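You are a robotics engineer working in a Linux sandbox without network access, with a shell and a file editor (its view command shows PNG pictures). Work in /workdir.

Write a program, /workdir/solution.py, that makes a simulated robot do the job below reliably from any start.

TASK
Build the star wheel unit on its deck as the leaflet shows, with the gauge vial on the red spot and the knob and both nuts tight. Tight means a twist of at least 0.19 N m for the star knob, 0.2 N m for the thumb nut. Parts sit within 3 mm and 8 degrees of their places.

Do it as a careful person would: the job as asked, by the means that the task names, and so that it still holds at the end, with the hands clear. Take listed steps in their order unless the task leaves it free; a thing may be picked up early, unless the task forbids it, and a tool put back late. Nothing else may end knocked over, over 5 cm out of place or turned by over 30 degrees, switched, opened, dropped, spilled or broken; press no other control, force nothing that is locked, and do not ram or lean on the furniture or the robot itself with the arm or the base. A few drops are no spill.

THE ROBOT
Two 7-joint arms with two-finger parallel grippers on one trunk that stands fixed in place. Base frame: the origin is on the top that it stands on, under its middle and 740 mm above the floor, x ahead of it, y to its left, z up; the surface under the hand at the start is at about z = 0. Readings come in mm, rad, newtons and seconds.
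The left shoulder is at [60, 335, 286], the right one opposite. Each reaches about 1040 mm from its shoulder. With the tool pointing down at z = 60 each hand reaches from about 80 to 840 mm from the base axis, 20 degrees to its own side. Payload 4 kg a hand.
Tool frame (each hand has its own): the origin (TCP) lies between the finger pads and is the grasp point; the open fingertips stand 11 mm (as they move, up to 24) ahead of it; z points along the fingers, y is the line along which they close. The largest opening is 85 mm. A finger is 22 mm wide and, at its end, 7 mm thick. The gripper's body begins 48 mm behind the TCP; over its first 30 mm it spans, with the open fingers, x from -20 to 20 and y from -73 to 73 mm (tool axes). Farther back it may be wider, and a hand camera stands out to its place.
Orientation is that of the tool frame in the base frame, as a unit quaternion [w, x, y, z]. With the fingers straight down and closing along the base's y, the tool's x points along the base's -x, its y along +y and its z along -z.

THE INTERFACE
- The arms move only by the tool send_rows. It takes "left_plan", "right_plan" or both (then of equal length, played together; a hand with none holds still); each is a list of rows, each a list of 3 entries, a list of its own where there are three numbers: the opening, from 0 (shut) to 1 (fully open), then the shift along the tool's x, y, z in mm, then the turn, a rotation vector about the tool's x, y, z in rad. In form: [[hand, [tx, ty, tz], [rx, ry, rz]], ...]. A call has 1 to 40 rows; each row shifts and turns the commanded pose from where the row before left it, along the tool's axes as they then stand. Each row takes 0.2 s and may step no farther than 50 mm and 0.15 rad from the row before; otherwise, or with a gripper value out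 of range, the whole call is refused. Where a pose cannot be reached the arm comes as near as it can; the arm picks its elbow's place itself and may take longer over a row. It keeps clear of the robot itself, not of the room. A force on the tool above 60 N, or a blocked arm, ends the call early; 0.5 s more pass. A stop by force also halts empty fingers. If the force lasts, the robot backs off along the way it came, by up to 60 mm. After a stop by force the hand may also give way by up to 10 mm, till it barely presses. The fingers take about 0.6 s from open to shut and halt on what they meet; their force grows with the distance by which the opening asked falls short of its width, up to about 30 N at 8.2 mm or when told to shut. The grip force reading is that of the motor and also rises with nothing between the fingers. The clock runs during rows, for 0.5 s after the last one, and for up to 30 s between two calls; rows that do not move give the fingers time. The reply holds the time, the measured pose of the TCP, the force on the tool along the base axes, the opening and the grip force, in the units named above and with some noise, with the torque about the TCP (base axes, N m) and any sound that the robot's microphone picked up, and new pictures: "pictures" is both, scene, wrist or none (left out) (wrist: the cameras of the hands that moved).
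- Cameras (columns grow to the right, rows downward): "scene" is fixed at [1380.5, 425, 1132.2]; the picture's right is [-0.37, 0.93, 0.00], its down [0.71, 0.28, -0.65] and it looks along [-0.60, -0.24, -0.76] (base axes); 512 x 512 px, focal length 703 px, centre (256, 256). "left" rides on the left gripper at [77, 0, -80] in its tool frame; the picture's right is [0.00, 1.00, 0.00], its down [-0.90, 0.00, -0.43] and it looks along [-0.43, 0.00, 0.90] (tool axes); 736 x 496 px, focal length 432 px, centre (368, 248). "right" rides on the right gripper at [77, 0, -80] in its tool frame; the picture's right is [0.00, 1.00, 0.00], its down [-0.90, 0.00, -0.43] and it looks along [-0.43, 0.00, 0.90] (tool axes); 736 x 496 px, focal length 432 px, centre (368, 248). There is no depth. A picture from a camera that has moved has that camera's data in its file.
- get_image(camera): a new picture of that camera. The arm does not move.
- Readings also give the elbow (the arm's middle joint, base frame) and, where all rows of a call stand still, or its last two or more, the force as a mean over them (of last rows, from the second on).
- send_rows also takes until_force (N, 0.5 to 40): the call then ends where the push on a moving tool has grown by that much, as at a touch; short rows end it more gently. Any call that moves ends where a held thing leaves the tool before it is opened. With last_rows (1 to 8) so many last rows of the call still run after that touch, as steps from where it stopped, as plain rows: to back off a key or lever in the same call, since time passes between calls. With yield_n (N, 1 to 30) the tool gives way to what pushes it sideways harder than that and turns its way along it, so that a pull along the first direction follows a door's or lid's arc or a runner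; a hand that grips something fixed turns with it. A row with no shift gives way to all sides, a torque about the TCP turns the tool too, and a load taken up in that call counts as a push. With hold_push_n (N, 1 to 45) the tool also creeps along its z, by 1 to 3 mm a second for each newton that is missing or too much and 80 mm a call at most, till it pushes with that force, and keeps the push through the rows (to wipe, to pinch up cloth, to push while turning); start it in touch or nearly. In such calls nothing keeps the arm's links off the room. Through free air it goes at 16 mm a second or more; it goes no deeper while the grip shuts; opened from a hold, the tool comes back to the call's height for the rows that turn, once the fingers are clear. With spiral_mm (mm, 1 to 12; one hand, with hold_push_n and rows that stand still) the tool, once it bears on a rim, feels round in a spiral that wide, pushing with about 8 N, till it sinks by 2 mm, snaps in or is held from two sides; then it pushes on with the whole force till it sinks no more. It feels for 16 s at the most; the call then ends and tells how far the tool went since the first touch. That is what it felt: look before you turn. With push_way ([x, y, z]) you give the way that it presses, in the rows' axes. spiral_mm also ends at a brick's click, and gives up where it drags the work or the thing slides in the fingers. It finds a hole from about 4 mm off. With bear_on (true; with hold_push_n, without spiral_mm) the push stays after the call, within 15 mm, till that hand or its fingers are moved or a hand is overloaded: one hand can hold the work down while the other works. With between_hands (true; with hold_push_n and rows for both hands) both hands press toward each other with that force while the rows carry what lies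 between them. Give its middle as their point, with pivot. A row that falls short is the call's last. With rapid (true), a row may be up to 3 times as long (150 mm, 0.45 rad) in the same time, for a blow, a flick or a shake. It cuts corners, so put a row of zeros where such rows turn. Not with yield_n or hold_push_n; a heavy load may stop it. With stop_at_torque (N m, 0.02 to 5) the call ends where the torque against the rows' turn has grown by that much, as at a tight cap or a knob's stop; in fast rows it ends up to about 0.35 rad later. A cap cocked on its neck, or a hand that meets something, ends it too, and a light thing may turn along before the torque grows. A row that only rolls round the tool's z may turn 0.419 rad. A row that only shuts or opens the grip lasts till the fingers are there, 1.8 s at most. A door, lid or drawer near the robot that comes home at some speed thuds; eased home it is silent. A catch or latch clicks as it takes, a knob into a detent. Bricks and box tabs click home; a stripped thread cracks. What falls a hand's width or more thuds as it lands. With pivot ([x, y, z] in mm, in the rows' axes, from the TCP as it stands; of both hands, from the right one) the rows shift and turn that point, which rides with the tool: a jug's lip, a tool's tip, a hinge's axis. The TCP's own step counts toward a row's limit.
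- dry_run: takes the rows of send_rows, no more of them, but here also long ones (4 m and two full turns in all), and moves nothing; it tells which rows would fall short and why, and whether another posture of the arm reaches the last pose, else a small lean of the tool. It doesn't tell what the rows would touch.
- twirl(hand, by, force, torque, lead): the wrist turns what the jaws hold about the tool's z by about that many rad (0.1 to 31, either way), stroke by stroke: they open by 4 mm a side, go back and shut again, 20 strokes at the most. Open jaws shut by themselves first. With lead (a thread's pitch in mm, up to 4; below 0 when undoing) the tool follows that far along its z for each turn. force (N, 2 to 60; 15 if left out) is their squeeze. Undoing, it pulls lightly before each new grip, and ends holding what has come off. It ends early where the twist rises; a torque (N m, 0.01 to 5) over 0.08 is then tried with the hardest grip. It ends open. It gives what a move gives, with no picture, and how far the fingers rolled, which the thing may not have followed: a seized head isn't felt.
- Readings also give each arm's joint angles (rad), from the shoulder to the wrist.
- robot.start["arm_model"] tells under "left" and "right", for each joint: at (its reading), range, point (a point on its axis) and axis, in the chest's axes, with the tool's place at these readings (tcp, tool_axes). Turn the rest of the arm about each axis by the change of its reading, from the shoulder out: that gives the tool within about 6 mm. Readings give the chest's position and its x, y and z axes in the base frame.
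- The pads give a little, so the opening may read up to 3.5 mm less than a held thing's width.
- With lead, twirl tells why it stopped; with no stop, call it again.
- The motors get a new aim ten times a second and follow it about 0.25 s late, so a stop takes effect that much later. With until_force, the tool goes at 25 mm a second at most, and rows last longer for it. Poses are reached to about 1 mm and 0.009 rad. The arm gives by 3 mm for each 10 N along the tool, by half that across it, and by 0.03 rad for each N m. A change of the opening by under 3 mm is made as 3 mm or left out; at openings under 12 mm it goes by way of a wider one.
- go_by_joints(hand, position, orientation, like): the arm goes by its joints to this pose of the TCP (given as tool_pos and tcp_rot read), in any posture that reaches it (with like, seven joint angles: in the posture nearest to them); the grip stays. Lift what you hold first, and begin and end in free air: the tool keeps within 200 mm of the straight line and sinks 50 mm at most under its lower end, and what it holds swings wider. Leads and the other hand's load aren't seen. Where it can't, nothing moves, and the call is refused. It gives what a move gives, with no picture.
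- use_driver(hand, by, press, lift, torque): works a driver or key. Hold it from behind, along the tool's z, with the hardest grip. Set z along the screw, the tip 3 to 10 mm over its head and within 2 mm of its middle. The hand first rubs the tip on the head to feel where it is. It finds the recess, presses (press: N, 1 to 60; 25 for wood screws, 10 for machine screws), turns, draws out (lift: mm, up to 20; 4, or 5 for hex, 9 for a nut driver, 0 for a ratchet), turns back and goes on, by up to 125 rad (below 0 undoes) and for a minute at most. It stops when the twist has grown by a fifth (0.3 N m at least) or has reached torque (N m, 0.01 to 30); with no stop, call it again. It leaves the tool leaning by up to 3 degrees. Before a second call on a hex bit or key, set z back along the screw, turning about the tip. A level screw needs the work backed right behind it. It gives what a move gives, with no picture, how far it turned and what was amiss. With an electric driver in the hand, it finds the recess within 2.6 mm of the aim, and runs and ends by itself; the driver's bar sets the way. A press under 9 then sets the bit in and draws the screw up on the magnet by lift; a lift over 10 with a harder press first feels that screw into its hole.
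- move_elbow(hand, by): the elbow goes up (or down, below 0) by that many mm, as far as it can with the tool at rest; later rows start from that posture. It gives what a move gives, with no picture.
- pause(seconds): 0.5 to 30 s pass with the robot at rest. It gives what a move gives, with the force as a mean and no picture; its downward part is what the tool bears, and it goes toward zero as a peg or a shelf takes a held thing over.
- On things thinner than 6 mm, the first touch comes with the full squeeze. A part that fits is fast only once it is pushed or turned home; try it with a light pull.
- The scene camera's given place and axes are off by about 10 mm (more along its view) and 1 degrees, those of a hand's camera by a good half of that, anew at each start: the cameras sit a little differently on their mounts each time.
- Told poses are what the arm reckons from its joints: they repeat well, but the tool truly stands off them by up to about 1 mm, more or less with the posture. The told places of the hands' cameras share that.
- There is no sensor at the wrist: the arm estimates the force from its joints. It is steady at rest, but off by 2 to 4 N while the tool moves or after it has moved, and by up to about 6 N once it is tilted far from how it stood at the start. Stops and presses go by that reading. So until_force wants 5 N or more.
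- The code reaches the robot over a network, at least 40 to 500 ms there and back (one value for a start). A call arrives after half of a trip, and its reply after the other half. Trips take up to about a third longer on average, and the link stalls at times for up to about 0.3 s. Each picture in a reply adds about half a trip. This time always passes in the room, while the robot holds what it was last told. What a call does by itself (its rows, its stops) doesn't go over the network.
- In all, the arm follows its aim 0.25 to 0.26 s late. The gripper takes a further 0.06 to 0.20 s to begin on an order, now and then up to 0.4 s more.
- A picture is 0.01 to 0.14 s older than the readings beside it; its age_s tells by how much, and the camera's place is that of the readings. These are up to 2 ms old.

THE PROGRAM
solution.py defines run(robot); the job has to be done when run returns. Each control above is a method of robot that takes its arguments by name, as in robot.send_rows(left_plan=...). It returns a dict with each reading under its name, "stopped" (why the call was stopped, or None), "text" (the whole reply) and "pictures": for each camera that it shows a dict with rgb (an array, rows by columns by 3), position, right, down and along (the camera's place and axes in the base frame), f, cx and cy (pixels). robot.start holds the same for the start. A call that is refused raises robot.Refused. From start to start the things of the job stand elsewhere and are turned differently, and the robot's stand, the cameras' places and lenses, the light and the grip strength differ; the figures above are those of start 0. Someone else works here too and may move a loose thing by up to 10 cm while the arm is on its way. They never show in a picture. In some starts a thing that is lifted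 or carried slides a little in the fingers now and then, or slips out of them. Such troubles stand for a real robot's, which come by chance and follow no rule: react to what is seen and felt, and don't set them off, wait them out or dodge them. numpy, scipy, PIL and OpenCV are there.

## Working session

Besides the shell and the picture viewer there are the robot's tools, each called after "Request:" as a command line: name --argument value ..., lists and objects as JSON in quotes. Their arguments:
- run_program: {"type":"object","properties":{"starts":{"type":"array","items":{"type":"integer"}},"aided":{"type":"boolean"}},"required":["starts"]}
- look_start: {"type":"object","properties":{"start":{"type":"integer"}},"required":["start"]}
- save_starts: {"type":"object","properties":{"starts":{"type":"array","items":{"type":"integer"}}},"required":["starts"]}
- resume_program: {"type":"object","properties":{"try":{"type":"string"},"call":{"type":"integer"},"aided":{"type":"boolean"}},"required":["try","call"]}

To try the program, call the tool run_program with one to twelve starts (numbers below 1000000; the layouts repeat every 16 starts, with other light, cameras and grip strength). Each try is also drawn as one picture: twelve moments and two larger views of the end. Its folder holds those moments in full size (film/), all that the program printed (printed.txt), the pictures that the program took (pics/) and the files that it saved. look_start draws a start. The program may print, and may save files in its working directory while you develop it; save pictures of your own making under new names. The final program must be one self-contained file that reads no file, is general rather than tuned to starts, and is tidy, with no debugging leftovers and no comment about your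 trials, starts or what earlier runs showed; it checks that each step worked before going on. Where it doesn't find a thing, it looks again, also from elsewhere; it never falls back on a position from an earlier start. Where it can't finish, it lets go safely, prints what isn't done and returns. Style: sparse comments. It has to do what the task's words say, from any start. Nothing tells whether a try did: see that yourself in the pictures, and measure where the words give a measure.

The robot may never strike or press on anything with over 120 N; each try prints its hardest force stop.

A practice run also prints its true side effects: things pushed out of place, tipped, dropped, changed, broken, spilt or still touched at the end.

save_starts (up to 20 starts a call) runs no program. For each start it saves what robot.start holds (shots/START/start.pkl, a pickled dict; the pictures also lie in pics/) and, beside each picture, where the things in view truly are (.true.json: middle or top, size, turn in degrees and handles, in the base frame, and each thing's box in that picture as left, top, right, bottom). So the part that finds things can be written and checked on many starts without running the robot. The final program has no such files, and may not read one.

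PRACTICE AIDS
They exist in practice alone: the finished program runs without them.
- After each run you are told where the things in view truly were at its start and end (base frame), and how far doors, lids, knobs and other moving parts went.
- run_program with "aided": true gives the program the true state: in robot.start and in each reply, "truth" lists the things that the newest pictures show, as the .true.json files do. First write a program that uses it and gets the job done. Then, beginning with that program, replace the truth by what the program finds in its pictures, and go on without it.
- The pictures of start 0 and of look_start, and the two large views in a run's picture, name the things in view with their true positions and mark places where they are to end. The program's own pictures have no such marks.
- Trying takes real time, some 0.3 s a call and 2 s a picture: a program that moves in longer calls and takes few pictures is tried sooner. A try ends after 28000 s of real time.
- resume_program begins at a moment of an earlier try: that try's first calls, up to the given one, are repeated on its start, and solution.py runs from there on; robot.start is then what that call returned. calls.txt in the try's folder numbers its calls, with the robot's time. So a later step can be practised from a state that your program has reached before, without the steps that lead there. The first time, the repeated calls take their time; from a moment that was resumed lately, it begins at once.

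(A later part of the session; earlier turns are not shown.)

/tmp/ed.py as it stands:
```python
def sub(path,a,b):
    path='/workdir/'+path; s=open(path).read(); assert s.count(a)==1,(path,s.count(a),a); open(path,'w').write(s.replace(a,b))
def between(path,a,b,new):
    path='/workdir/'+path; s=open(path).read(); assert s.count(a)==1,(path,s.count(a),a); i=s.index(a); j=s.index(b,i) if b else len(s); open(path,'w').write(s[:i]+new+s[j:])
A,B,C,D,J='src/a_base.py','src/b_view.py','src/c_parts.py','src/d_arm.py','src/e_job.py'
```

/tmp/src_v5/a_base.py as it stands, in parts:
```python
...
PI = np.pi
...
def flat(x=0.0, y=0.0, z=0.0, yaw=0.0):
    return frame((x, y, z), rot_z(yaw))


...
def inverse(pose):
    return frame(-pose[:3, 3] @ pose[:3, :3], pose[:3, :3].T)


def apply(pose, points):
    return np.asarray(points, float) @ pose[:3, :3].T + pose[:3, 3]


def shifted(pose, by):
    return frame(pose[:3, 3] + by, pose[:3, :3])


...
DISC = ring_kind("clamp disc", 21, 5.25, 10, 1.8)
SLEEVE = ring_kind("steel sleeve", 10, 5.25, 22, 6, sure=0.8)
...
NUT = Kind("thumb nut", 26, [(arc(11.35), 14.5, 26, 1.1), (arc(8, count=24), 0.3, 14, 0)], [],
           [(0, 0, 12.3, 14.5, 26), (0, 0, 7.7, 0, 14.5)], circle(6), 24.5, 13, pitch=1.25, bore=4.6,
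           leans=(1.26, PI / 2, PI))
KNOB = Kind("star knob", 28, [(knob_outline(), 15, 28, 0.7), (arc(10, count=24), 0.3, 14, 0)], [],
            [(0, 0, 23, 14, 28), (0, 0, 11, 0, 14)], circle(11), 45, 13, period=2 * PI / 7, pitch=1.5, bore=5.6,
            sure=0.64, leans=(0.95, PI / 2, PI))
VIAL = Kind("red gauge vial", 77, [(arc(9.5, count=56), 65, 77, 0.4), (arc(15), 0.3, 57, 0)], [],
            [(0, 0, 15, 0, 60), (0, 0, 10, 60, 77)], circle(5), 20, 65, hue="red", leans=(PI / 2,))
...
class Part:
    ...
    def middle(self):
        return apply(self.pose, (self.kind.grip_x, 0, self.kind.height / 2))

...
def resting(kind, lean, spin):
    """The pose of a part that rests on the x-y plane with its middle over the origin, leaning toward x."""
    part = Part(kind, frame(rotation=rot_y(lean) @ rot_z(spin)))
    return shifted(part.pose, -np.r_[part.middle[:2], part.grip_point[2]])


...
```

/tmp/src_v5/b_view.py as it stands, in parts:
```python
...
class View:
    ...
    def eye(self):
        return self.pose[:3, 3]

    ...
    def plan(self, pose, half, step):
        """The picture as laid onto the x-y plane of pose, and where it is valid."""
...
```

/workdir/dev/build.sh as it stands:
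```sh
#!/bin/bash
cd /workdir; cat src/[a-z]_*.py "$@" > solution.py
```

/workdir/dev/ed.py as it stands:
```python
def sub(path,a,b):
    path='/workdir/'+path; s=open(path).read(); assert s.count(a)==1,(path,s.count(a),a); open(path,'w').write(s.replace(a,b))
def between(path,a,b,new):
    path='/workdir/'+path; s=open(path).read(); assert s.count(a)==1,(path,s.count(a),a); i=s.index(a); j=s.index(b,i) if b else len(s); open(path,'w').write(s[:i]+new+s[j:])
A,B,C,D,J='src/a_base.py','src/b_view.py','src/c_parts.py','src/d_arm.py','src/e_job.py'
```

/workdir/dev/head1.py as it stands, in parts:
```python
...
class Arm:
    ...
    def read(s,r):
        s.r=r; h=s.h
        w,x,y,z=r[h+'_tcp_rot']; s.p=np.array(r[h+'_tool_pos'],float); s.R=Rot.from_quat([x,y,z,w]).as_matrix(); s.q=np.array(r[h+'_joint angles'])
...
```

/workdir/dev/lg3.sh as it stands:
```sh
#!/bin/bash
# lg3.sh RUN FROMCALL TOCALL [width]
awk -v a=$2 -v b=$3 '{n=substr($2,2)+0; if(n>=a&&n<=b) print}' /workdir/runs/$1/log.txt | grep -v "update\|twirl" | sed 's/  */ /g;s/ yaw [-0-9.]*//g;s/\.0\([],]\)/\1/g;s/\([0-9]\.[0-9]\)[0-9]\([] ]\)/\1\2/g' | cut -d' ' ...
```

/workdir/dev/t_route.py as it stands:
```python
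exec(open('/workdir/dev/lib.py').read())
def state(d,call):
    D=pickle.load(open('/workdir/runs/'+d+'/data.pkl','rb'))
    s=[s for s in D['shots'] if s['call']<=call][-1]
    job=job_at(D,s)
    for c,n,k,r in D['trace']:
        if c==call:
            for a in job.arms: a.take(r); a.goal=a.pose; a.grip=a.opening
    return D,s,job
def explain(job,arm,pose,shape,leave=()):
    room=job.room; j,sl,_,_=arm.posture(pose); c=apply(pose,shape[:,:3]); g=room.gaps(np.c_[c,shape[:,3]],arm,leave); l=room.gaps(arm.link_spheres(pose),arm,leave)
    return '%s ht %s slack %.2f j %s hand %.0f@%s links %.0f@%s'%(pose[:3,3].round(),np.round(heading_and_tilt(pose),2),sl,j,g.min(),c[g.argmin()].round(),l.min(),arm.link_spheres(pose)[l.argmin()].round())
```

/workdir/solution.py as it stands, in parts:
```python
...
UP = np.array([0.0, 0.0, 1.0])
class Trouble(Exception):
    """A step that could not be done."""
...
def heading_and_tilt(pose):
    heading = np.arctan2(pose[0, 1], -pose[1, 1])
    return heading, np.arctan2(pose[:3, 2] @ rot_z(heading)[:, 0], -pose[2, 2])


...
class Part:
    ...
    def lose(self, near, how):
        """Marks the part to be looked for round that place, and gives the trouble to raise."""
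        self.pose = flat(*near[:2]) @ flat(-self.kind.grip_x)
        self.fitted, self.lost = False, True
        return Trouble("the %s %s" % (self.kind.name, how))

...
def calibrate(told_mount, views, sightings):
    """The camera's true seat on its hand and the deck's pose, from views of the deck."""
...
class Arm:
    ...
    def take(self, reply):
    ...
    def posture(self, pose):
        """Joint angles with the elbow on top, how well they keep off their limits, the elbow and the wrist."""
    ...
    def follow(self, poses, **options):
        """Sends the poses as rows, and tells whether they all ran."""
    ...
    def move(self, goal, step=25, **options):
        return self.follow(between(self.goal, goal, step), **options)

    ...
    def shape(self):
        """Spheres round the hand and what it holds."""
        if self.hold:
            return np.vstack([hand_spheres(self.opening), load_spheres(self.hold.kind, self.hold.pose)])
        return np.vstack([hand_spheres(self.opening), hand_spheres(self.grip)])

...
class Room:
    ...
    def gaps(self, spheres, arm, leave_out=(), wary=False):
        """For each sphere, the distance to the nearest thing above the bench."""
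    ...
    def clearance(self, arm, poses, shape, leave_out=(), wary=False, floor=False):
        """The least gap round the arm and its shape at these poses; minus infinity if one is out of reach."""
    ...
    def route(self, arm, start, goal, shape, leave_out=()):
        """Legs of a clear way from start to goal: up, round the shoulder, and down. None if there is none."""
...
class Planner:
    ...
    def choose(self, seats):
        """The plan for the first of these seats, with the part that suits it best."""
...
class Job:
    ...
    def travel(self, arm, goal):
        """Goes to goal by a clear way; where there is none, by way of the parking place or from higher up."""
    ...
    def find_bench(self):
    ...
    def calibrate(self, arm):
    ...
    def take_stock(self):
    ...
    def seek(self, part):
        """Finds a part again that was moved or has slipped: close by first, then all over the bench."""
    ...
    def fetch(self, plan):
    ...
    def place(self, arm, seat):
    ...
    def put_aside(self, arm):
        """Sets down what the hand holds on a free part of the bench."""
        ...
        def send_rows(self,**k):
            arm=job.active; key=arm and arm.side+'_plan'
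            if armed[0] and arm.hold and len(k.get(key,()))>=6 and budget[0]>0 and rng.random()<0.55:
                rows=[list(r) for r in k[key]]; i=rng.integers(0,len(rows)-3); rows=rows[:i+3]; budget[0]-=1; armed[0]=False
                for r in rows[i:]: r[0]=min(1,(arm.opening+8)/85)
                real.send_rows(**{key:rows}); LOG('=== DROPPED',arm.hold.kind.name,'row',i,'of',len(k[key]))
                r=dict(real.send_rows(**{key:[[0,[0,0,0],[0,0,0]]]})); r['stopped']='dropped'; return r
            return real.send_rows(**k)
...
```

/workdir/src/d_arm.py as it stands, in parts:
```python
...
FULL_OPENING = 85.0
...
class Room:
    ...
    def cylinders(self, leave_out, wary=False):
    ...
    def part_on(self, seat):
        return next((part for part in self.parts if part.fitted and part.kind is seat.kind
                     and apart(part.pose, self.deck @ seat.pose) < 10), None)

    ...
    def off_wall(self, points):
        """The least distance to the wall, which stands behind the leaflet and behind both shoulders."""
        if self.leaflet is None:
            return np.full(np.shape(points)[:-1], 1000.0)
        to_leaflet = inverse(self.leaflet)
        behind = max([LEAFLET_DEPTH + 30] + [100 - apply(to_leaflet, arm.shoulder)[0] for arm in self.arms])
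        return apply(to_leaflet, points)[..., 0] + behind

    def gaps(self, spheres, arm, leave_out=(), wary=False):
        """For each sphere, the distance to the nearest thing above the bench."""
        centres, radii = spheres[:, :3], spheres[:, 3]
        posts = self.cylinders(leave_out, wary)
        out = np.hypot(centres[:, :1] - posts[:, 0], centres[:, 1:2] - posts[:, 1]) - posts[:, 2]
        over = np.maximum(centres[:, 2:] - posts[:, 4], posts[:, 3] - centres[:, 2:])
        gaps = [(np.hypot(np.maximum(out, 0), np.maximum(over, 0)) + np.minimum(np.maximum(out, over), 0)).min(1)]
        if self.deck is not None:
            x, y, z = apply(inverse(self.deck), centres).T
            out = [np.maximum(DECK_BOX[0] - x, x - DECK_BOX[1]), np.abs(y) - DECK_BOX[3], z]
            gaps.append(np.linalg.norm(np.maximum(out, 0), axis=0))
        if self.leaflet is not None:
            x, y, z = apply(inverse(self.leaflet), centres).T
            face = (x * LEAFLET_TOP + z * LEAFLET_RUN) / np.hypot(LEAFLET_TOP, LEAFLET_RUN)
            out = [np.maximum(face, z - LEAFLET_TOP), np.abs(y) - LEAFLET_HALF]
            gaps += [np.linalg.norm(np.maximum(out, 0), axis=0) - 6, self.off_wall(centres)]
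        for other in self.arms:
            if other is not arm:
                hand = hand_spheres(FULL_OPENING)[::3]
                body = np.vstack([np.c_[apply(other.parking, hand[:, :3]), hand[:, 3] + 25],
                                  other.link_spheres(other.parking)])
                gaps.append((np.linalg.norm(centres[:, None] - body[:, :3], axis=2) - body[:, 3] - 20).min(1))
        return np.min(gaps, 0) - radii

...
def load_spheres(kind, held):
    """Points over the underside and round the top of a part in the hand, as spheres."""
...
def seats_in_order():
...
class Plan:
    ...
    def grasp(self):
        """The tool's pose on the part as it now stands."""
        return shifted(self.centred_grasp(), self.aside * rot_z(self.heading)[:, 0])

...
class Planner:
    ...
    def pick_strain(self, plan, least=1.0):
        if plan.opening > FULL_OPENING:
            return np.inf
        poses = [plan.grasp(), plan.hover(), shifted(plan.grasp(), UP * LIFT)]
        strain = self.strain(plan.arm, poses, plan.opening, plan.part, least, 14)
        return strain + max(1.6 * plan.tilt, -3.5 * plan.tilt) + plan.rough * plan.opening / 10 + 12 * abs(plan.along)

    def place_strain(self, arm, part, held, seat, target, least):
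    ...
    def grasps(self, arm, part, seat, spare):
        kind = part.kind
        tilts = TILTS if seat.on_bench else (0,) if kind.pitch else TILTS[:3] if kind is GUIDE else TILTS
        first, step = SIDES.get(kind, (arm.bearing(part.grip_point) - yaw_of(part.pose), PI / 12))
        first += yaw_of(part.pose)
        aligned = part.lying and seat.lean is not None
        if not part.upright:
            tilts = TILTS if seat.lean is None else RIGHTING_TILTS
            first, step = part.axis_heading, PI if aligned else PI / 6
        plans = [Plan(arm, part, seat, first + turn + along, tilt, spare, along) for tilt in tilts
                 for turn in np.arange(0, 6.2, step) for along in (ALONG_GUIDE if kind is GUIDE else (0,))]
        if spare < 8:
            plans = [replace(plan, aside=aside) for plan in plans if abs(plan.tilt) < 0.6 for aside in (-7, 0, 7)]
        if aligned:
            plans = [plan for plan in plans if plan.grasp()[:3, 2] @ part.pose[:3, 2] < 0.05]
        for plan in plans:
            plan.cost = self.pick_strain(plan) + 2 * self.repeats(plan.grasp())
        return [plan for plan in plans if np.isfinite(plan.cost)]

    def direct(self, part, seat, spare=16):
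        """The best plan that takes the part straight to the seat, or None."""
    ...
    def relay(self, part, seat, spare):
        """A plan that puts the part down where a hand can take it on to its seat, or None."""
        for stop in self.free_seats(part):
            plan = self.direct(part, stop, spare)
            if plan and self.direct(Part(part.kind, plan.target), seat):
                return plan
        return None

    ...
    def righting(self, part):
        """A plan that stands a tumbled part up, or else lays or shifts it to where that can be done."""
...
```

```bash
cd /workdir; python3 - <<'E'
exec(open('dev/ed.py').read())
sub(D,"""        if spare < 8:
            plans = [replace(plan, aside=aside) for plan in plans if abs(plan.tilt) < 0.6 for aside in (-7, 0, 7)]
        if aligned:
            plans = [plan for plan in plans if plan.grasp()[:3, 2] @ part.pose[:3, 2] < 0.05]
""","""        if aligned:
            plans = [plan for plan in plans if plan.grasp()[:3, 2] @ part.pose[:3, 2] < 0.05]
        elif seat.on_bench and spare < 10:
            plans += [replace(plan, aside=aside) for plan in plans if abs(plan.tilt) < 0.6 for aside in (-6.5, 6.5)]
""")
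sub(D,"""        return strain + max(1.6 * plan.tilt, -3.5 * plan.tilt) + plan.rough * plan.opening / 10 + 12 * abs(plan.along)
""","""        unsure = plan.rough * plan.opening / 10 + 12 * abs(plan.along) + 0.3 * abs(plan.aside)
        return strain + max(1.6 * plan.tilt, -3.5 * plan.tilt) + unsure
""")
E
cat > dev/t_hard.py <<'E'
exec(open('/workdir/dev/t_route.py').read())
run,call=sys.argv[1],int(sys.argv[2]); D,s,job=state(run,call); room=job.room; rng=np.random.default_rng(int(sys.argv[3]))
for p in room.parts: p.lost=False
def seats_of(kind): return [x for x in seats_in_order() if x[0].kind is kind][0]
base=[p for p in room.parts]
for n in range(int(sys.argv[4])):
    kind=[SLEEVE,SLEEVE,NUT,VIAL,KNOB,DISC][n%6]
    cands=[p for p in base if p.kind is kind and not p.fitted]
    if not cands: continue
    lean=rng.choice([0,*kind.leans,kind.leans[0]]); lean=0 if kind is DISC else lean
    for _ in range(200):
        room.parts=[p for p in base if p is not cands[0]]
        where=rng.choice(['leaf','deck'])
        yaw=rng.choice([PI/2,-PI/2])+rng.normal(0,.15) if rng.random()<.7 else rng.uniform(0,6.28)
        if where=='leaf': org=room.leaflet@flat(0,rng.uniform(-200,200))
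        else:
            k=rng.integers(4); org=room.deck@flat(24.85,0,-12,k*PI/2)@flat([109.25,124.2][k%2],rng.uniform(-100,100))
        pose=org@flat(yaw=yaw)@resting(kind,lean,0)
        pts=apply(inverse(org)@pose,load_spheres(kind,np.eye(4))[:,:3])
        need=np.max(-pts[:,0]-pts[:,2]*0.58)+2 if where=='leaf' else np.max(-pts[pts[:,2]<13,0])+.3
        pose=shifted(pose,org[:3,0]*need); part=Part(kind,pose)
        sp=load_spheres(kind,pose); cyl=room.cylinders([])
        if (np.hypot(*(cyl[:,:2]-part.middle[:2]).T)-cyl[:,2]).min()>kind.size/2+1: break
    room.parts.append(part)
    # only this one counts
    t=time.time(); seat=[x for x in seats_of(kind) if not room.part_on(x)][0]
    try:
        P=job.planner
        b=P.righting(part) if not part.upright else P.direct(part,seat) or P.direct(part,seat,8) or P.relay(part,seat,16) or P.relay(part,seat,8)
        r=b and '%s tilt %.2f spare %d aside %.1f %s'%(b.arm.side,b.tilt,b.spare,b.aside,'rough' if b.rough else 'bench' if b.seat.on_bench else '')
    except Trouble as e: r=None
    print(kind.name.split()[-1],where,'lean %.0f yaw %.0f'%(np.degrees(lean),np.degrees(yaw)),part.middle.round(),r or 'FAIL','%.0fs'%(time.time()-t),flush=True)
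E
(OMP_NUM_THREADS=1 timeout 560 python3 dev/t_hard.py 036_start126 270 1 30 > /tmp/h1.txt & OMP_NUM_THREADS=1 timeout 560 python3 dev/t_hard.py 036_start127 250 2 30 > /tmp/h2.txt; wait); cat /tmp/h1.txt /tmp/h2.txt
```

```text
sleeve deck lean 90 yaw 52 [736. -12.  10.] left tilt 0.26 spare 16 aside 0.0 rough 12s
sleeve deck lean 90 yaw 147 [462.  15.  10.] left tilt 0.00 spare 16 aside 0.0 rough 5s
nut leaf lean 0 yaw 194 [ 680. -145.   13.] left tilt 0.85 spare 16 aside 0.0 bench 6s
vial deck lean 90 yaw 90 [467.  44.  15.] left tilt -0.26 spare 16 aside 0.0 rough 7s
knob deck lean 54 yaw 346 [591. 143.  18.] left tilt 0.13 spare 16 aside 0.0 bench 0s
disc deck lean 0 yaw 92 [455.  -0.   5.] left tilt 0.00 spare 16 aside 0.0  1s
sleeve leaf lean 0 yaw -84 [ 796. -146.   11.] left tilt 0.97 spare 16 aside 0.0  0s
sleeve deck lean 90 yaw 91 [528. 141.  10.] right tilt 0.50 spare 16 aside 0.0 rough 4s
nut deck lean 72 yaw 89 [732.  27.  11.] left tilt 0.50 spare 16 aside 0.0 rough 8s
vial deck lean 90 yaw -82 [736.  83.  15.] left tilt 0.26 spare 16 aside 0.0 rough 3s
knob leaf lean 54 yaw 69 [ 779. -143.   18.] left tilt 1.08 spare 16 aside 0.0 rough 5s
disc deck lean 0 yaw 315 [455.  70.   5.] left tilt 0.00 spare 16 aside 0.0  1s
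sleeve deck lean 90 yaw 82 [466.  68.  10.] left tilt 0.00 spare 8 aside -6.5 rough 17s
sleeve leaf lean 90 yaw 97 [ 426. -139.   10.] FAIL 33s
nut leaf lean 72 yaw 83 [ 576. -143.   11.] FAIL 37s
vial deck lean 90 yaw 87 [733. 102.  15.] left tilt 0.65 spare 16 aside 0.0 bench 0s
knob leaf lean 54 yaw -88 [ 727. -138.   18.] left tilt 0.85 spare 16 aside 0.0 rough 6s
disc deck lean 0 yaw -96 [744.   0.   5.] left tilt 0.26 spare 16 aside 0.0  0s
sleeve leaf lean 90 yaw -88 [ 809. -149.   10.] FAIL 18s
sleeve deck lean 0 yaw 71 [465.  48.  11.] right tilt 0.26 spare 8 aside 0.0  1s
nut leaf lean 180 yaw -96 [ 465. -137.   13.] left tilt -0.65 spare 16 aside 0.0 bench 2s
vial deck lean 0 yaw 123 [737. -36.  38.] left tilt 0.26 spare 16 aside 0.0  0s
knob deck lean 90 yaw -91 [454.  73.  23.] right tilt -0.52 spare 16 aside 0.0 bench 2s
disc deck lean 0 yaw -90 [615. 154.   5.] left tilt 0.00 spare 16 aside 0.0  1s
sleeve leaf lean 90 yaw -84 [ 476. -141.   10.] FAIL 33s
sleeve deck lean 90 yaw 112 [464. 103.  10.] left tilt -0.50 spare 16 aside 0.0 rough 5s
nut leaf lean 0 yaw 86 [ 581. -143.   13.] left tilt 0.26 spare 8 aside -6.5 bench 69s
vial leaf lean 0 yaw 285 [ 508. -133.   38.] left tilt 0.00 spare 16 aside 0.0  1s
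knob deck lean 54 yaw 103 [454.  23.  18.] right tilt 0.13 spare 16 aside 0.0 bench 1s
disc deck lean 0 yaw 145 [640. 155.   5.] left tilt 0.00 spare 16 aside 0.0  1s
sleeve leaf lean 90 yaw 69 [528.   4.  10.] FAIL 40s
sleeve deck lean 90 yaw -83 [443.  81.  10.] right tilt 0.26 spare 8 aside 6.5 rough 24s
nut leaf lean 72 yaw -93 [531. -24.  12.] left tilt 0.00 spare 8 aside 6.5 rough 17s
vial leaf lean 90 yaw -95 [527.  87.  15.] FAIL 24s
knob leaf lean 54 yaw 92 [ 525. -113.   19.] left tilt 0.26 spare 16 aside 0.0 rough 6s
disc deck lean 0 yaw -72 [287. 196.   5.] right tilt 0.00 spare 16 aside 0.0  1s
sleeve leaf lean 90 yaw -89 [532. -28.  10.] FAIL 39s
sleeve leaf lean 0 yaw -88 [529.  37.  11.] left tilt 0.26 spare 8 aside -6.5 bench 64s
nut deck lean 180 yaw 158 [348. -86.  13.] left tilt -0.65 spare 16 aside 0.0 bench 4s
vial leaf lean 90 yaw -95 [527. 108.  15.] FAIL 23s
knob deck lean 180 yaw 100 [193.  10.  14.] left tilt -0.52 spare 16 aside 0.0 bench 19s
disc leaf lean 0 yaw 301 [514.  89.   5.] right tilt 0.26 spare 16 aside 0.0  1s
sleeve deck lean 90 yaw 88 [386. 182.  10.] right tilt 0.26 spare 8 aside 6.5 rough 16s
sleeve leaf lean 90 yaw -106 [524. 236.  10.] right tilt 1.08 spare 16 aside 0.0 rough 7s
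nut deck lean 180 yaw -103 [445.  74.  13.] left tilt 0.00 spare 8 aside 6.5 rough 80s
vial leaf lean 90 yaw 88 [ 532. -127.   15.] FAIL 25s
knob leaf lean 0 yaw -97 [518. 239.  14.] right tilt 0.26 spare 16 aside 0.0 bench 1s
disc deck lean 0 yaw -80 [195.  61.   5.] right tilt 0.00 spare 16 aside 0.0  0s
sleeve leaf lean 0 yaw -97 [529.  34.  11.] right tilt 0.26 spare 8 aside -6.5 bench 66s
sleeve deck lean 90 yaw 84 [365. 183.  10.] right tilt 0.26 spare 8 aside 6.5 rough 19s
nut leaf lean 90 yaw -87 [ 534. -141.   13.] FAIL 37s
vial leaf lean 0 yaw -94 [517. 218.  39.] left tilt 0.00 spare 16 aside 0.0  1s
knob deck lean 90 yaw 82 [252. 194.  23.] right tilt 0.26 spare 16 aside 0.0 rough 18s
disc leaf lean 0 yaw -98 [517.  -3.   5.] right tilt 0.26 spare 16 aside 0.0  1s
```

```bash
cd /workdir; python3 - <<'E'
exec(open('dev/ed.py').read())
sub(D,"gaps += [np.linalg.norm(np.maximum(out, 0), axis=0) - 6, self.off_wall(centres)]","gaps += [np.linalg.norm(np.maximum(out, 0), axis=0) - np.clip(0.1 * z, 0, 6), self.off_wall(centres)]")
s=open('dev/t_hard.py').read()
s=s.replace("where=rng.choice(['leaf','deck'])","where=rng.choice(['leaf','deck']) if len(sys.argv)<6 else sys.argv[5]").replace("[SLEEVE,SLEEVE,NUT,VIAL,KNOB,DISC][n%6]","[SLEEVE,SLEEVE,NUT,VIAL,KNOB,DISC][n%(6 if len(sys.argv)<6 else 4)]")
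open('dev/t_hard.py','w').write(s)
E
(OMP_NUM_THREADS=1 timeout 560 python3 dev/t_hard.py 036_start126 270 1 24 leaf > /tmp/h1.txt & OMP_NUM_THREADS=1 timeout 560 python3 dev/t_hard.py 036_start127 250 2 24 leaf > /tmp/h2.txt; wait); cat /tmp/h1.txt /tmp/h2.txt
```

```text
sleeve leaf lean 90 yaw 52 [ 432. -135.   10.] right tilt -0.78 spare 8 aside 0.0 bench 2s
sleeve leaf lean 90 yaw -95 [ 648. -145.   10.] left tilt 0.26 spare 8 aside -6.5 rough 19s
nut leaf lean 90 yaw 90 [ 596. -143.   12.] left tilt 0.00 spare 16 aside 0.0 rough 8s
vial leaf lean 0 yaw -93 [ 730. -138.   38.] left tilt 0.50 spare 16 aside 0.0  0s
sleeve leaf lean 90 yaw 101 [ 618. -143.   10.] left tilt 0.26 spare 8 aside -6.5 rough 18s
sleeve leaf lean 0 yaw 346 [ 522. -139.   11.] left tilt 0.00 spare 16 aside 0.0  1s
nut leaf lean 72 yaw -88 [ 424. -139.   11.] left tilt 0.00 spare 16 aside 0.0 rough 5s
vial leaf lean 90 yaw -100 [ 501. -138.   15.] FAIL 22s
sleeve leaf lean 90 yaw 14 [ 600. -139.   10.] left tilt 0.50 spare 8 aside -6.5 rough 42s
sleeve leaf lean 90 yaw 91 [ 471. -141.   10.] left tilt 0.00 spare 8 aside 6.5 rough 13s
nut leaf lean 0 yaw -98 [ 608. -144.   13.] right tilt 0.00 spare 16 aside 0.0  0s
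vial leaf lean 0 yaw -94 [ 484. -132.   38.] left tilt 0.00 spare 16 aside 0.0  1s
sleeve leaf lean 90 yaw -97 [ 491. -141.   10.] left tilt 0.00 spare 8 aside 6.5 rough 16s
sleeve leaf lean 90 yaw 81 [ 467. -140.   10.] left tilt 0.00 spare 8 aside 6.5 rough 20s
nut leaf lean 0 yaw 170 [ 702. -146.   13.] right tilt 0.00 spare 16 aside 0.0  0s
vial leaf lean 90 yaw 82 [ 478. -135.   15.] FAIL 22s
sleeve leaf lean 90 yaw 92 [ 490. -142.   10.] right tilt 0.70 spare 16 aside 0.0 rough 4s
sleeve leaf lean 90 yaw -79 [ 454. -139.   10.] left tilt 0.97 spare 16 aside 0.0 rough 4s
nut leaf lean 180 yaw 92 [ 542. -139.   13.] right tilt -0.52 spare 8 aside 6.5 bench 57s
vial leaf lean 90 yaw -88 [ 727. -145.   15.] FAIL 15s
sleeve leaf lean 90 yaw -84 [ 746. -147.   10.] left tilt 0.85 spare 16 aside 0.0 rough 2s
sleeve leaf lean 0 yaw 94 [ 740. -145.   11.] left tilt 0.85 spare 16 aside 0.0  1s
nut leaf lean 90 yaw 88 [ 643. -144.   12.] left tilt 0.50 spare 8 aside -6.5 rough 13s
vial leaf lean 90 yaw 90 [ 522. -142.   15.] FAIL 20s
sleeve leaf lean 90 yaw 86 [526. 207.  10.] right tilt 0.85 spare 16 aside 0.0 rough 9s
sleeve leaf lean 90 yaw 68 [523. 221.  10.] right tilt 0.70 spare 16 aside 0.0 rough 90s
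nut leaf lean 180 yaw 98 [523. 183.  13.] right tilt 0.91 spare 16 aside 0.0 bench 22s
vial leaf lean 90 yaw -86 [529. -10.  15.] FAIL 27s
sleeve leaf lean 90 yaw 246 [526.  87.  10.] right tilt 0.26 spare 16 aside 0.0 rough 6s
sleeve leaf lean 0 yaw 92 [ 533. -113.   11.] left tilt 0.00 spare 16 aside 0.0  1s
nut leaf lean 72 yaw -83 [530.  55.  12.] right tilt 0.26 spare 8 aside -6.5 rough 18s
vial leaf lean 90 yaw -103 [522. 163.  15.] FAIL 24s
sleeve leaf lean 90 yaw -84 [531. -14.  10.] left tilt 0.00 spare 8 aside 6.5 rough 16s
sleeve leaf lean 90 yaw 97 [ 533. -101.   10.] left tilt 0.00 spare 8 aside 6.5 rough 26s
nut leaf lean 72 yaw 221 [526. -88.  12.] left tilt 0.00 spare 16 aside 0.0 rough 5s
vial leaf lean 90 yaw 98 [527.  34.  15.] FAIL 27s
sleeve leaf lean 90 yaw 100 [531. -37.  10.] left tilt 0.00 spare 8 aside 6.5 rough 26s
sleeve leaf lean 0 yaw 100 [527.  90.  11.] right tilt 0.00 spare 16 aside 0.0  1s
nut leaf lean 72 yaw 213 [526. -63.  12.] left tilt 0.00 spare 16 aside 0.0 rough 5s
vial leaf lean 90 yaw 96 [525. 171.  15.] FAIL 22s
sleeve leaf lean 90 yaw -91 [534. -89.  10.] left tilt 0.26 spare 8 aside -6.5 rough 24s
sleeve leaf lean 90 yaw 69 [529.  -5.  10.] right tilt 0.00 spare 8 aside 6.5 rough 26s
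nut leaf lean 180 yaw 270 [528.  14.  13.] left tilt -0.52 spare 8 aside 6.5 bench 43s
vial leaf lean 90 yaw 79 [520. 153.  15.] left tilt 0.39 spare 8 aside 0.0 bench 2s
sleeve leaf lean 90 yaw -86 [528. 125.  10.] right tilt 0.26 spare 8 aside -6.5 rough 15s
sleeve leaf lean 90 yaw 282 [524. 238.  10.] right tilt 0.97 spare 16 aside 0.0 rough 37s
nut leaf lean 0 yaw 82 [526. 199.  13.] right tilt 0.26 spare 16 aside 0.0 bench 1s
vial leaf lean 90 yaw 160 [500. 116.  15.] right tilt 0.00 spare 16 aside 0.0 rough 4s
```

```bash
cd /workdir; python3 - <<'E'
exec(open('dev/ed.py').read())
sub(D,"if plan.opening > FULL_OPENING:","if plan.opening > FULL_OPENING + 0.5:")
s=open('dev/t_hard.py').read()
s=s.replace("    cands=[p for p in base","    if len(sys.argv)>6: kind=globals()[sys.argv[6]]\n    cands=[p for p in base")
open('dev/t_hard.py','w').write(s)
E
(OMP_NUM_THREADS=1 timeout 560 python3 dev/t_hard.py 036_start126 270 1 8 leaf VIAL > /tmp/h1.txt & OMP_NUM_THREADS=1 timeout 560 python3 dev/t_hard.py 036_start127 250 2 8 leaf VIAL > /tmp/h2.txt; wait); cat /tmp/h1.txt /tmp/h2.txt
```

```text
vial leaf lean 90 yaw 52 [ 433. -117.   15.] right tilt 0.39 spare 16 aside 0.0 bench 0s
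vial leaf lean 90 yaw -95 [ 648. -143.   15.] left tilt 0.50 spare 8 aside 0.0 rough 15s
vial leaf lean 90 yaw 89 [ 690. -144.   15.] left tilt 0.70 spare 8 aside 0.0 rough 8s
vial leaf lean 0 yaw 87 [ 730. -138.   38.] left tilt 0.50 spare 16 aside 0.0  0s
vial leaf lean 90 yaw 346 [ 523. -110.   15.] left tilt 0.26 spare 16 aside 0.0 rough 5s
vial leaf lean 0 yaw -88 [ 424. -131.   38.] left tilt 0.00 spare 16 aside 0.0  1s
vial leaf lean 0 yaw 80 [ 501. -133.   38.] left tilt 0.00 spare 16 aside 0.0  1s
vial leaf lean 0 yaw 213 [ 708. -137.   38.] left tilt 0.50 spare 16 aside 0.0  1s
vial leaf lean 90 yaw 86 [524. 207.  15.] right tilt 0.26 spare 8 aside 0.0 rough 18s
vial leaf lean 90 yaw 68 [512. 221.  15.] left tilt 0.39 spare 16 aside 0.0 bench 1s
vial leaf lean 90 yaw 98 [523. 184.  15.] right tilt 0.26 spare 8 aside 0.0 rough 13s
vial leaf lean 90 yaw -86 [529. -10.  15.] right tilt 0.26 spare 8 aside 0.0 rough 13s
vial leaf lean 90 yaw 246 [518.  87.  15.] right tilt 0.26 spare 8 aside 0.0 rough 13s
vial leaf lean 0 yaw 92 [ 525. -113.   39.] right tilt 0.00 spare 16 aside 0.0  1s
vial leaf lean 90 yaw -83 [525.  55.  15.] right tilt 0.26 spare 8 aside 0.0 rough 12s
vial leaf lean 90 yaw -103 [522. 163.  15.] right tilt 0.26 spare 8 aside 0.0 rough 13s
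```

```bash
cd /workdir; cat dev/x_drop.py; dev/lg3.sh 036_start131 560 760 210 | grep -v "close_look\|check_hold" | head -40
```

```text
def DEV_RUN(job):
    job.find_bench()
    for arm in job.arms: job.calibrate(arm)
    job.take_stock()
    order=seats_in_order(); rng=np.random.default_rng(int(job.robot.start['right_tool_pos'][0]*10))
    todo=[(6,0.6,45),(9,1.0,90),(4,0.8,30),(7,0.6,15),(9,0.7,50),(6,1.0,80),(8,0.9,60),(2,0.9,40),(4,1.0,60)]
    for j in rng.permutation(len(todo))[:7]:
      i,tilt,z=todo[j]
      try:
        for _ in range(3):
            try:
                for p in job.room.parts:
                    if p.lost: job.seek(p)
                if job.active and job.active.hold: job.put_aside(job.active)
                plan=job.planner.choose(order[i]); job.fetch(plan); break
            except Trouble as e: LOG('retry',e)
        else: continue
        arm,part=plan.arm,plan.part; goal=None
        for stop in job.planner.free_seats(part):
            spin=-heading_and_tilt(inverse(arm.hold.pose))[0]; t0=heading_and_tilt(arm.pose)[1]
            at=arm.deck@stop.pose; g=shifted(at@flat(yaw=arm.bearing(at[:3,3])-yaw_of(at)+rng.uniform(-.8,.8))@resting(part.kind,-tilt if t0<.4 else tilt,spin),UP*z)@inverse(arm.hold.pose)
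            if arm.posture(g)[1]>0.05 and job.room.clearance(arm,[g],arm.shape(),[part])>25: goal=g; break
        if goal is None: LOG('=== NO DROP POSE'); job.put_aside(arm); continue
        job.travel(arm,goal); arm.hold=None; arm.set_grip(85); part.lose(arm.pose[:3,3],''); LOG('=== DROPPED',part.kind.name)
        for _ in range(6):
            try:
                if part.lost: job.seek(part)
                if arm.hold: job.put_aside(arm); continue
                if part.upright: LOG('=== UPRIGHT'); break
                plan=job.planner.choose(order[i]); arm=plan.arm; job.fetch(plan); job.place(plan.arm,plan.seat)
            except Trouble as e:
                LOG('=== TROUBLE',e)
                if 'again' in str(e) or 'no hand' in str(e): job.room.parts.remove(part); break
      except (Trouble,IndexError) as e: LOG('=== GAVE UP',e)
#564 lower left seat[74.8 72.2 0. ] [428.4 74.3 12.2] -> open 19.6 grip 34 f [ 0.7 -0.8 4.4] change [-0.0 0.0 0.0] [-0.0 0.0 0. ] at [428.3 74.1 21.8] TRUE [428, 75, 23] tilt 0
#568 confirm left steel sleeve [428.4 74.3 23.2] 27 TRUE [428, 75, 23] tilt 0 -> 
#568 choose -> left steel sleeve head -0.3 tilt 0.0 spare 16 cost 0.2 
#583 fetch left steel sleeve head -0.3 tilt 0.0 spare 16 cost 0.2 -> open 20.0 grip 33 f [ 1.2 -1.8 0.1] change [0. 0. 0.] [0. 0. 0.] at [382.9 197.0 49.7] TRUE [382, 197, 51] tilt 0
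#587 lower left seat[ 74.8 -72.2 0. ] [572.8 74.5 12.2] -> open 20.0 grip 34 f [2. 0.3 3.4] change [-0.1 -0. -1.2] [0.1 0.4 0. ] at [573.1 74.4 22.3] TRUE [572, 75, 23] tilt 0
#591 confirm left steel sleeve [572.8 74.5 23.2] 37 TRUE [572, 75, 23] tilt 0 -> 
#591 choose -> left curved guide head -0.2 tilt -0.2 spare 16 cost 1.6 
#608 fetch left curved guide head -0.2 tilt -0.2 spare 16 cost 1.6 -> open 41.2 grip 33 f [ 0.1 -2.3 0.7] change [0. 0. 0.] [0. 0. 0.] at [177.8 -42.9 45.8] TRUE [178, -41, 46] tilt 0
#615 STOP send_rows stopped in row 8 (left hand): the force on the tool changed by as much as was asked; the commanded pose now lies on the row's line, as far along as the tool got {'until_force': 8}
#615 lower left seat[ 0. 0. 22.] [500.7 -0.3 34.2] -> open 40.9 grip 33 f [0.5 0.5 2.8] change [-0.1 -0.1 0.0] [0.0 0.1 0.0] at [501.3 82.8 43.3] TRUE [500, 82, 45] tilt 4
#619 confirm left curved guide [501.6 82.1 40.2] 89 TRUE [500, 82, 40] tilt 5 -> 
#619 choose -> left thumb nut head -0.5 tilt 0.0 spare 16 cost 0.6 
#638 fetch left thumb nut head -0.5 tilt 0.0 spare 16 cost 0.6 -> open 24.8 grip 34 f [ 1.1 -1.4 -0.3] change [0. 0. 0.] [0. 0. 0.] at [136.2 57.0 52.4] TRUE [136, 58, 53] tilt 0
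#645 STOP send_rows stopped in row 4 (left hand): the force on the tool changed by as much as was asked; the commanded pose now lies on the row's line, as far along as the tool got {'until_force': 8}
#645 lower left seat[74.8 72.2 34. ] [428.4 74.3 46.2] -> open 24.8 grip 34 f [0.3 0. 1.9] change [0.0 0.0 0. ] [ 0.0 -0.0 0. ] at [428.0 74.3 65.6] TRUE [428, 75, 66] tilt 0
#651 centre_on left thumb nut [428.4 74.3 59.2] -1 TRUE [428, 75, 65] tilt 0 -> 6.1 
#656 centre_on left thumb nut [428.4 74.3 59.2] -1 TRUE [428, 75, 62] tilt 0 -> 2.8 
#664 centre_on left thumb nut [428.4 74.3 59.2] -1 TRUE [428, 75, 59] tilt 0 -> 0.3 
#672 centre_on left thumb nut [428.4 74.3 59.2] -1 TRUE [428, 75, 59] tilt 0 -> -0.0 
#678 centre_on left thumb nut [428.4 74.3 59.2] -1 TRUE [428, 75, 59] tilt 0 -> -0.1 
#680 screw_down left thumb nut [428.4 74.3 59.2] -1 TRUE [428, 75, 59] tilt 0 -> 
#680 choose -> left thumb nut head -0.8 tilt 0.0 spare 16 cost 0.2 
#699 fetch left thumb nut head -0.8 tilt 0.0 spare 16 cost 0.2 -> open 24.8 grip 34 f [ 0.6 -0.6 0.1] change [0. 0. 0.] [0. 0. 0.] at [ 523.4 -162.8 52.2] TRUE [524, -163, 53] tilt 0
#703 STOP send_rows stopped in row 5 (left hand): the force on the tool changed by as much as was asked; the commanded pose now lies on the row's line, as far along as the tool got {'until_force': 8}
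#703 lower left seat[ 74.8 -72.2 34. ] [572.8 74.5 46.2] -> open 24.8 grip 34 f [ 1.8 -0.9 1.6] change [-0.0 0.0 -0. ] [0.0 0.0 0. ] at [572.1 74.8 65.2] TRUE [572, 75, 66] tilt 0
#712 centre_on left thumb nut [572.8 74.5 59.2] 16 TRUE [572, 75, 65] tilt 0 -> 6.5 
#720 centre_on left thumb nut [572.8 74.5 59.2] 16 TRUE [572, 75, 62] tilt 0 -> 3.0 
#725 centre_on left thumb nut [572.8 74.5 59.2] 16 TRUE [572, 75, 59] tilt 0 -> 0.3 
#733 centre_on left thumb nut [572.8 74.5 59.2] 16 TRUE [572, 75, 59] tilt 0 -> 0.2 
#741 centre_on left thumb nut [572.8 74.5 59.2] 16 TRUE [572, 75, 59] tilt 0 -> 0.3 
#743 screw_down left thumb nut [572.8 74.5 59.2] 16 TRUE [572, 75, 59] tilt 0 -> 
#743 tighten: seat[74.8 72.2 34. ]
#755 centre_on left thumb nut [428.4 74.3 59.2] -1 TRUE [428, 75, 59] tilt 0 -> -0.4 
```

```bash
cd /workdir; cat > dev/x_hard.py <<'E'
def DEV_RUN(job):
    job.find_bench()
    for arm in job.arms: job.calibrate(arm)
    job.take_stock(); room=job.room
    order=seats_in_order(); rng=np.random.default_rng(int(job.robot.start['right_tool_pos'][0]*10))
    todo=[(4,'leaf'),(7,'leaf'),(6,'leaf'),(4,'deck'),(6,'deck'),(4,'leaf')]
    for j in rng.permutation(len(todo))[:5]:
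      i,where=todo[j]
      try:
        for _ in range(3):
            try:
                for p in room.parts:
                    if p.lost: job.seek(p)
                if job.active and job.active.hold: job.put_aside(job.active)
                plan=job.planner.choose(order[i]); job.fetch(plan); break
            except Trouble as e: LOG('retry',e)
        else: continue
        arm,part=plan.arm,plan.part; goal=None; spin=-heading_and_tilt(inverse(arm.hold.pose))[0]
        for _ in range(3000):
            if where=='leaf': org=room.leaflet@flat(0,rng.uniform(-190,190))
            else: k=rng.integers(4); org=room.deck@flat(24.85,0,-12,k*PI/2)@flat([109.25,124.2][k%2],rng.uniform(-90,90))
            d=rng.uniform(30,50) if where=='leaf' else 25
            g=org@flat(d,0,22,rng.choice([-1,1])*PI/2)@resting(part.kind,rng.choice([-1,1])*rng.uniform(1.1,1.45),spin)@inverse(arm.hold.pose)
            way=[shifted(g,org[:3,0]*x) for x in (45,30,15,0)]
            if abs(heading_and_tilt(g)[1])<1.15 and min(arm.posture(w)[1] for w in way)>0.03 and room.clearance(arm,way,arm.shape(),[part])>10 and room.gaps(np.array([(*apply(org,(15,0,0)),0)]),arm,[part])[0]>10 and room.route(arm,arm.goal,way[0],arm.shape(),[part]): goal=way; break
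        if goal is None: LOG('=== NO DROP POSE'); job.put_aside(arm); continue
        job.travel(arm,goal[0]); arm.hold=None; arm.follow(goal[1:1]); 
        rows=[]; w=arm.opening
        for n,pose in enumerate(goal[1:]):
            st=inverse(arm.goal)@pose; rows.append([0 if n<1 else (w+10)/85,st[:3,3].tolist(),[0,0,0]]); arm.goal=pose
        arm.take(job.robot.send_rows(**{arm.side+'_plan':rows})); arm.grip=w+10
        part.lose(arm.pose[:3,3],''); LOG('=== DROPPED',part.kind.name,where); arm.move(shifted(arm.goal,UP*50))
        for _ in range(10):
            try:
                if part.lost: job.seek(part); LOG('=== AT leaf',apply(inverse(room.leaflet),part.middle),'deck',apply(inverse(room.deck),part.middle))
                if arm.hold: job.put_aside(arm); continue
                if part.upright and job.planner.direct(part,order[i][0],8): LOG('=== UPRIGHT'); break
                plan=job.planner.choose(order[i]) if not part.upright else job.planner.relay(part,order[i][0],8)
                if not plan: raise Trouble('no hand')
                arm=plan.arm; job.fetch(plan); job.place(plan.arm,plan.seat)
            except Trouble as e:
                LOG('=== TROUBLE',e)
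                if 'again' in str(e) or 'no hand' in str(e): room.parts.remove(part); room.obstacles+=list(part.cylinders()); break
      except (Trouble,IndexError) as e: LOG('=== GAVE UP',e)
E
dev/build.sh dev/x_log.py dev/x_hard.py; python3 -c "import ast;ast.parse(open('/workdir/solution.py').read())"
```

```text
(no output)
```

Request:
run_program --starts '[126,127,129,131]' --aided true

```text
start 126: the program ran to its end; ended at 625 s after 362 calls; force stops 0; side effects: none; picture: runs/037_start126/film.png
truly, at the start (base frame, mm): bronze collar middle [350.0, 78.0, 5.0], turned -94.0 degrees; white star wheel middle [779.0, 227.0, 11.0], turned 28.0 degrees; black spacer middle [534.0, 164.0, 7.0], turned 111.0 degrees; blue star wheel middle [966.0, 128.0, 11.0], turned -176.0 degrees; curved guide middle [210.0, -187.0, 6.0], turned 52.0 degrees; red gauge vial middle [885.0, -43.0, 39.0], turned 130.0 degrees; clamp disc middle [233.0, 234.0, 5.0], turned -5.0 degrees; steel sleeve middle [388.0, -80.0, 11.0], turned 143.0 degrees; steel sleeve middle [596.0, -113.0, 11.0], turned -39.0 degrees; star knob middle [355.0, -2.0, 14.0], turned -16.0 degrees; thumb nut middle [354.0, 146.0, 13.0], turned 43.0 degrees; leaflet middle [609.0, -249.0, 133.0], turned 179.0 degrees
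truly, at the end (base frame, mm): bronze collar middle [350.0, 78.0, 5.0], turned -94.0 degrees; white star wheel middle [779.0, 227.0, 11.0], turned 28.0 degrees; black spacer middle [534.0, 164.0, 7.0], turned 111.0 degrees; blue star wheel middle [966.0, 128.0, 11.0], turned -176.0 degrees; curved guide middle [210.0, -187.0, 6.0], turned 52.0 degrees; red gauge vial middle [419.0, 40.0, 39.0], turned 135.0 degrees; clamp disc middle [233.0, 234.0, 5.0], turned -5.0 degrees; steel sleeve middle [400.0, -81.0, 11.0], turned 113.0 degrees; steel sleeve middle [596.0, -113.0, 11.0], turned -39.0 degrees; star knob middle [355.0, -2.0, 14.0], turned -16.0 degrees; thumb nut middle [400.0, 159.0, 13.0], turned 43.0 degrees; thumb nut middle [146.0, 98.0, 13.0], turned 120.0 degrees; leaflet middle [609.0, -249.0, 133.0], turned 179.0 degrees
time 625.0 calls 362 real 416

start 127: the program ran to its end; ended at 547 s after 312 calls; force stops 0; side effects: none; picture: runs/037_start127/film.png
truly, at the start (base frame, mm): bronze collar middle [358.0, -130.0, 5.0], turned 117.0 degrees; white star wheel middle [229.0, 305.0, 11.0], turned 137.0 degrees; black spacer middle [478.0, -74.0, 7.0], turned 21.0 degrees; blue star wheel middle [422.0, 294.0, 11.0], turned 109.0 degrees; curved guide middle [608.0, -281.0, 6.0], turned 179.0 degrees; red gauge vial middle [398.0, 499.0, 39.0], turned -156.0 degrees; clamp disc middle [171.0, -81.0, 5.0], turned 174.0 degrees; steel sleeve middle [190.0, -237.0, 11.0], turned 20.0 degrees; steel sleeve middle [374.0, -251.0, 11.0], turned -15.0 degrees; star knob middle [271.0, -386.0, 14.0], turned 134.0 degrees; thumb nut middle [447.0, -238.0, 13.0], turned -103.0 degrees; thumb nut middle [254.0, -255.0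, 13.0], turned 127.0 degrees; leaflet middle [633.0, 43.0, 133.0], turned -88.0 degrees
truly, at the end (base frame, mm): bronze collar middle [358.0, -130.0, 5.0], turned 117.0 degrees; black spacer middle [478.0, -74.0, 7.0], turned 21.0 degrees; blue star wheel middle [422.0, 294.0, 11.0], turned 109.0 degrees; curved guide middle [608.0, -281.0, 6.0], turned 179.0 degrees; red gauge vial middle [490.0, 11.0, 39.0], turned -57.0 degrees; clamp disc middle [171.0, -81.0, 5.0], turned 174.0 degrees; steel sleeve middle [190.0, -229.0, 11.0], turned 22.0 degrees; steel sleeve middle [450.0, -148.0, 11.0], turned 5.0 degrees; star knob middle [271.0, -386.0, 14.0], turned 134.0 degrees; thumb nut middle [447.0, -238.0, 13.0], turned -103.0 degrees; thumb nut middle [271.0, -231.0, 13.0], turned 122.0 degrees
time 546.6 calls 312 real 383

start 129: the program ran to its end; ended at 700 s after 396 calls; force stops 0; side effects: none; picture: runs/037_start129/film.png
truly, at the start (base frame, mm): bronze collar middle [510.0, 202.0, 5.0], turned -87.0 degrees; white star wheel middle [804.0, 126.0, 11.0], turned 154.0 degrees; black spacer middle [283.0, 251.0, 7.0], turned -42.0 degrees; blue star wheel middle [835.0, -47.0, 11.0], turned 174.0 degrees; curved guide middle [236.0, -125.0, 6.0], turned -173.0 degrees; red gauge vial middle [656.0, 199.0, 39.0], turned 145.0 degrees; clamp disc middle [532.0, -132.0, 5.0], turned 71.0 degrees; steel sleeve middle [560.0, 184.0, 11.0], turned 75.0 degrees; steel sleeve middle [259.0, -220.0, 11.0], turned 34.0 degrees; star knob middle [305.0, 18.0, 14.0], turned 54.0 degrees; thumb nut middle [405.0, -37.0, 13.0], turned -44.0 degrees; thumb nut middle [177.0, -18.0, 13.0], turned 76.0 degrees; leaflet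 middle [609.0, -290.0, 133.0], turned 179.0 degrees
truly, at the end (base frame, mm): bronze collar middle [510.0, 202.0, 5.0], turned -87.0 degrees; white star wheel middle [804.0, 126.0, 11.0], turned 154.0 degrees; black spacer middle [283.0, 251.0, 7.0], turned -42.0 degrees; blue star wheel middle [835.0, -47.0, 11.0], turned 174.0 degrees; curved guide middle [236.0, -125.0, 6.0], turned -173.0 degrees; red gauge vial middle [672.0, 198.0, 39.0], turned 113.0 degrees; clamp disc middle [532.0, -132.0, 5.0], turned 71.0 degrees; steel sleeve middle [637.0, 181.0, 11.0], turned 94.0 degrees; steel sleeve middle [259.0, -220.0, 11.0], turned 34.0 degrees; star knob middle [305.0, 18.0, 14.0], turned 54.0 degrees; thumb nut middle [405.0, -37.0, 13.0], turned -44.0 degrees; thumb nut middle [710.0, 59.0, 13.0], turned -127.0 degrees; leaflet middle [609.0, -290.0, 133.0], turned 179.0 degrees
time 699.9 calls 396 real 494

start 131: the program ran to its end; ended at 1128 s after 619 calls; force stops 0; side effects: none; picture: runs/037_start131/film.png
truly, at the start (base frame, mm): bronze collar middle [418.0, 202.0, 5.0], turned -160.0 degrees; white star wheel middle [677.0, 222.0, 11.0], turned -179.0 degrees; black spacer middle [495.0, 187.0, 7.0], turned -74.0 degrees; blue star wheel middle [837.0, 34.0, 11.0], turned -123.0 degrees; curved guide middle [178.0, -41.0, 6.0], turned -16.0 degrees; red gauge vial middle [664.0, -31.0, 39.0], turned -27.0 degrees; clamp disc middle [273.0, -254.0, 5.0], turned 15.0 degrees; steel sleeve middle [326.0, -78.0, 11.0], turned -109.0 degrees; steel sleeve middle [340.0, 150.0, 11.0], turned 178.0 degrees; star knob middle [215.0, 145.0, 14.0], turned -9.0 degrees; thumb nut middle [524.0, -162.0, 13.0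], turned -143.0 degrees; thumb nut middle [136.0, 58.0, 13.0], turned -54.0 degrees; leaflet middle [571.0, -294.0, 133.0], turned -180.0 degrees
truly, at the end (base frame, mm): bronze collar middle [418.0, 202.0, 5.0], turned -160.0 degrees; white star wheel middle [677.0, 222.0, 11.0], turned -179.0 degrees; black spacer middle [495.0, 187.0, 7.0], turned -74.0 degrees; blue star wheel middle [837.0, 34.0, 11.0], turned -123.0 degrees; curved guide middle [178.0, -41.0, 6.0], turned -16.0 degrees; red gauge vial middle [700.0, -58.0, 39.0], turned 11.0 degrees; clamp disc middle [273.0, -254.0, 5.0], turned 15.0 degrees; steel sleeve middle [322.0, -102.0, 11.0], turned -109.0 degrees; steel sleeve middle [340.0, 150.0, 11.0], turned 178.0 degrees; star knob middle [215.0, 145.0, 14.0], turned -9.0 degrees; thumb nut middle [524.0, -162.0, 13.0], turned -143.0 degrees; thumb nut middle [699.0, 42.0, 13.0], turned 127.0 degrees; leaflet middle [571.0, -295.0, 133.0], turned -180.0 degrees
time 1127.7 calls 619 real 764
```

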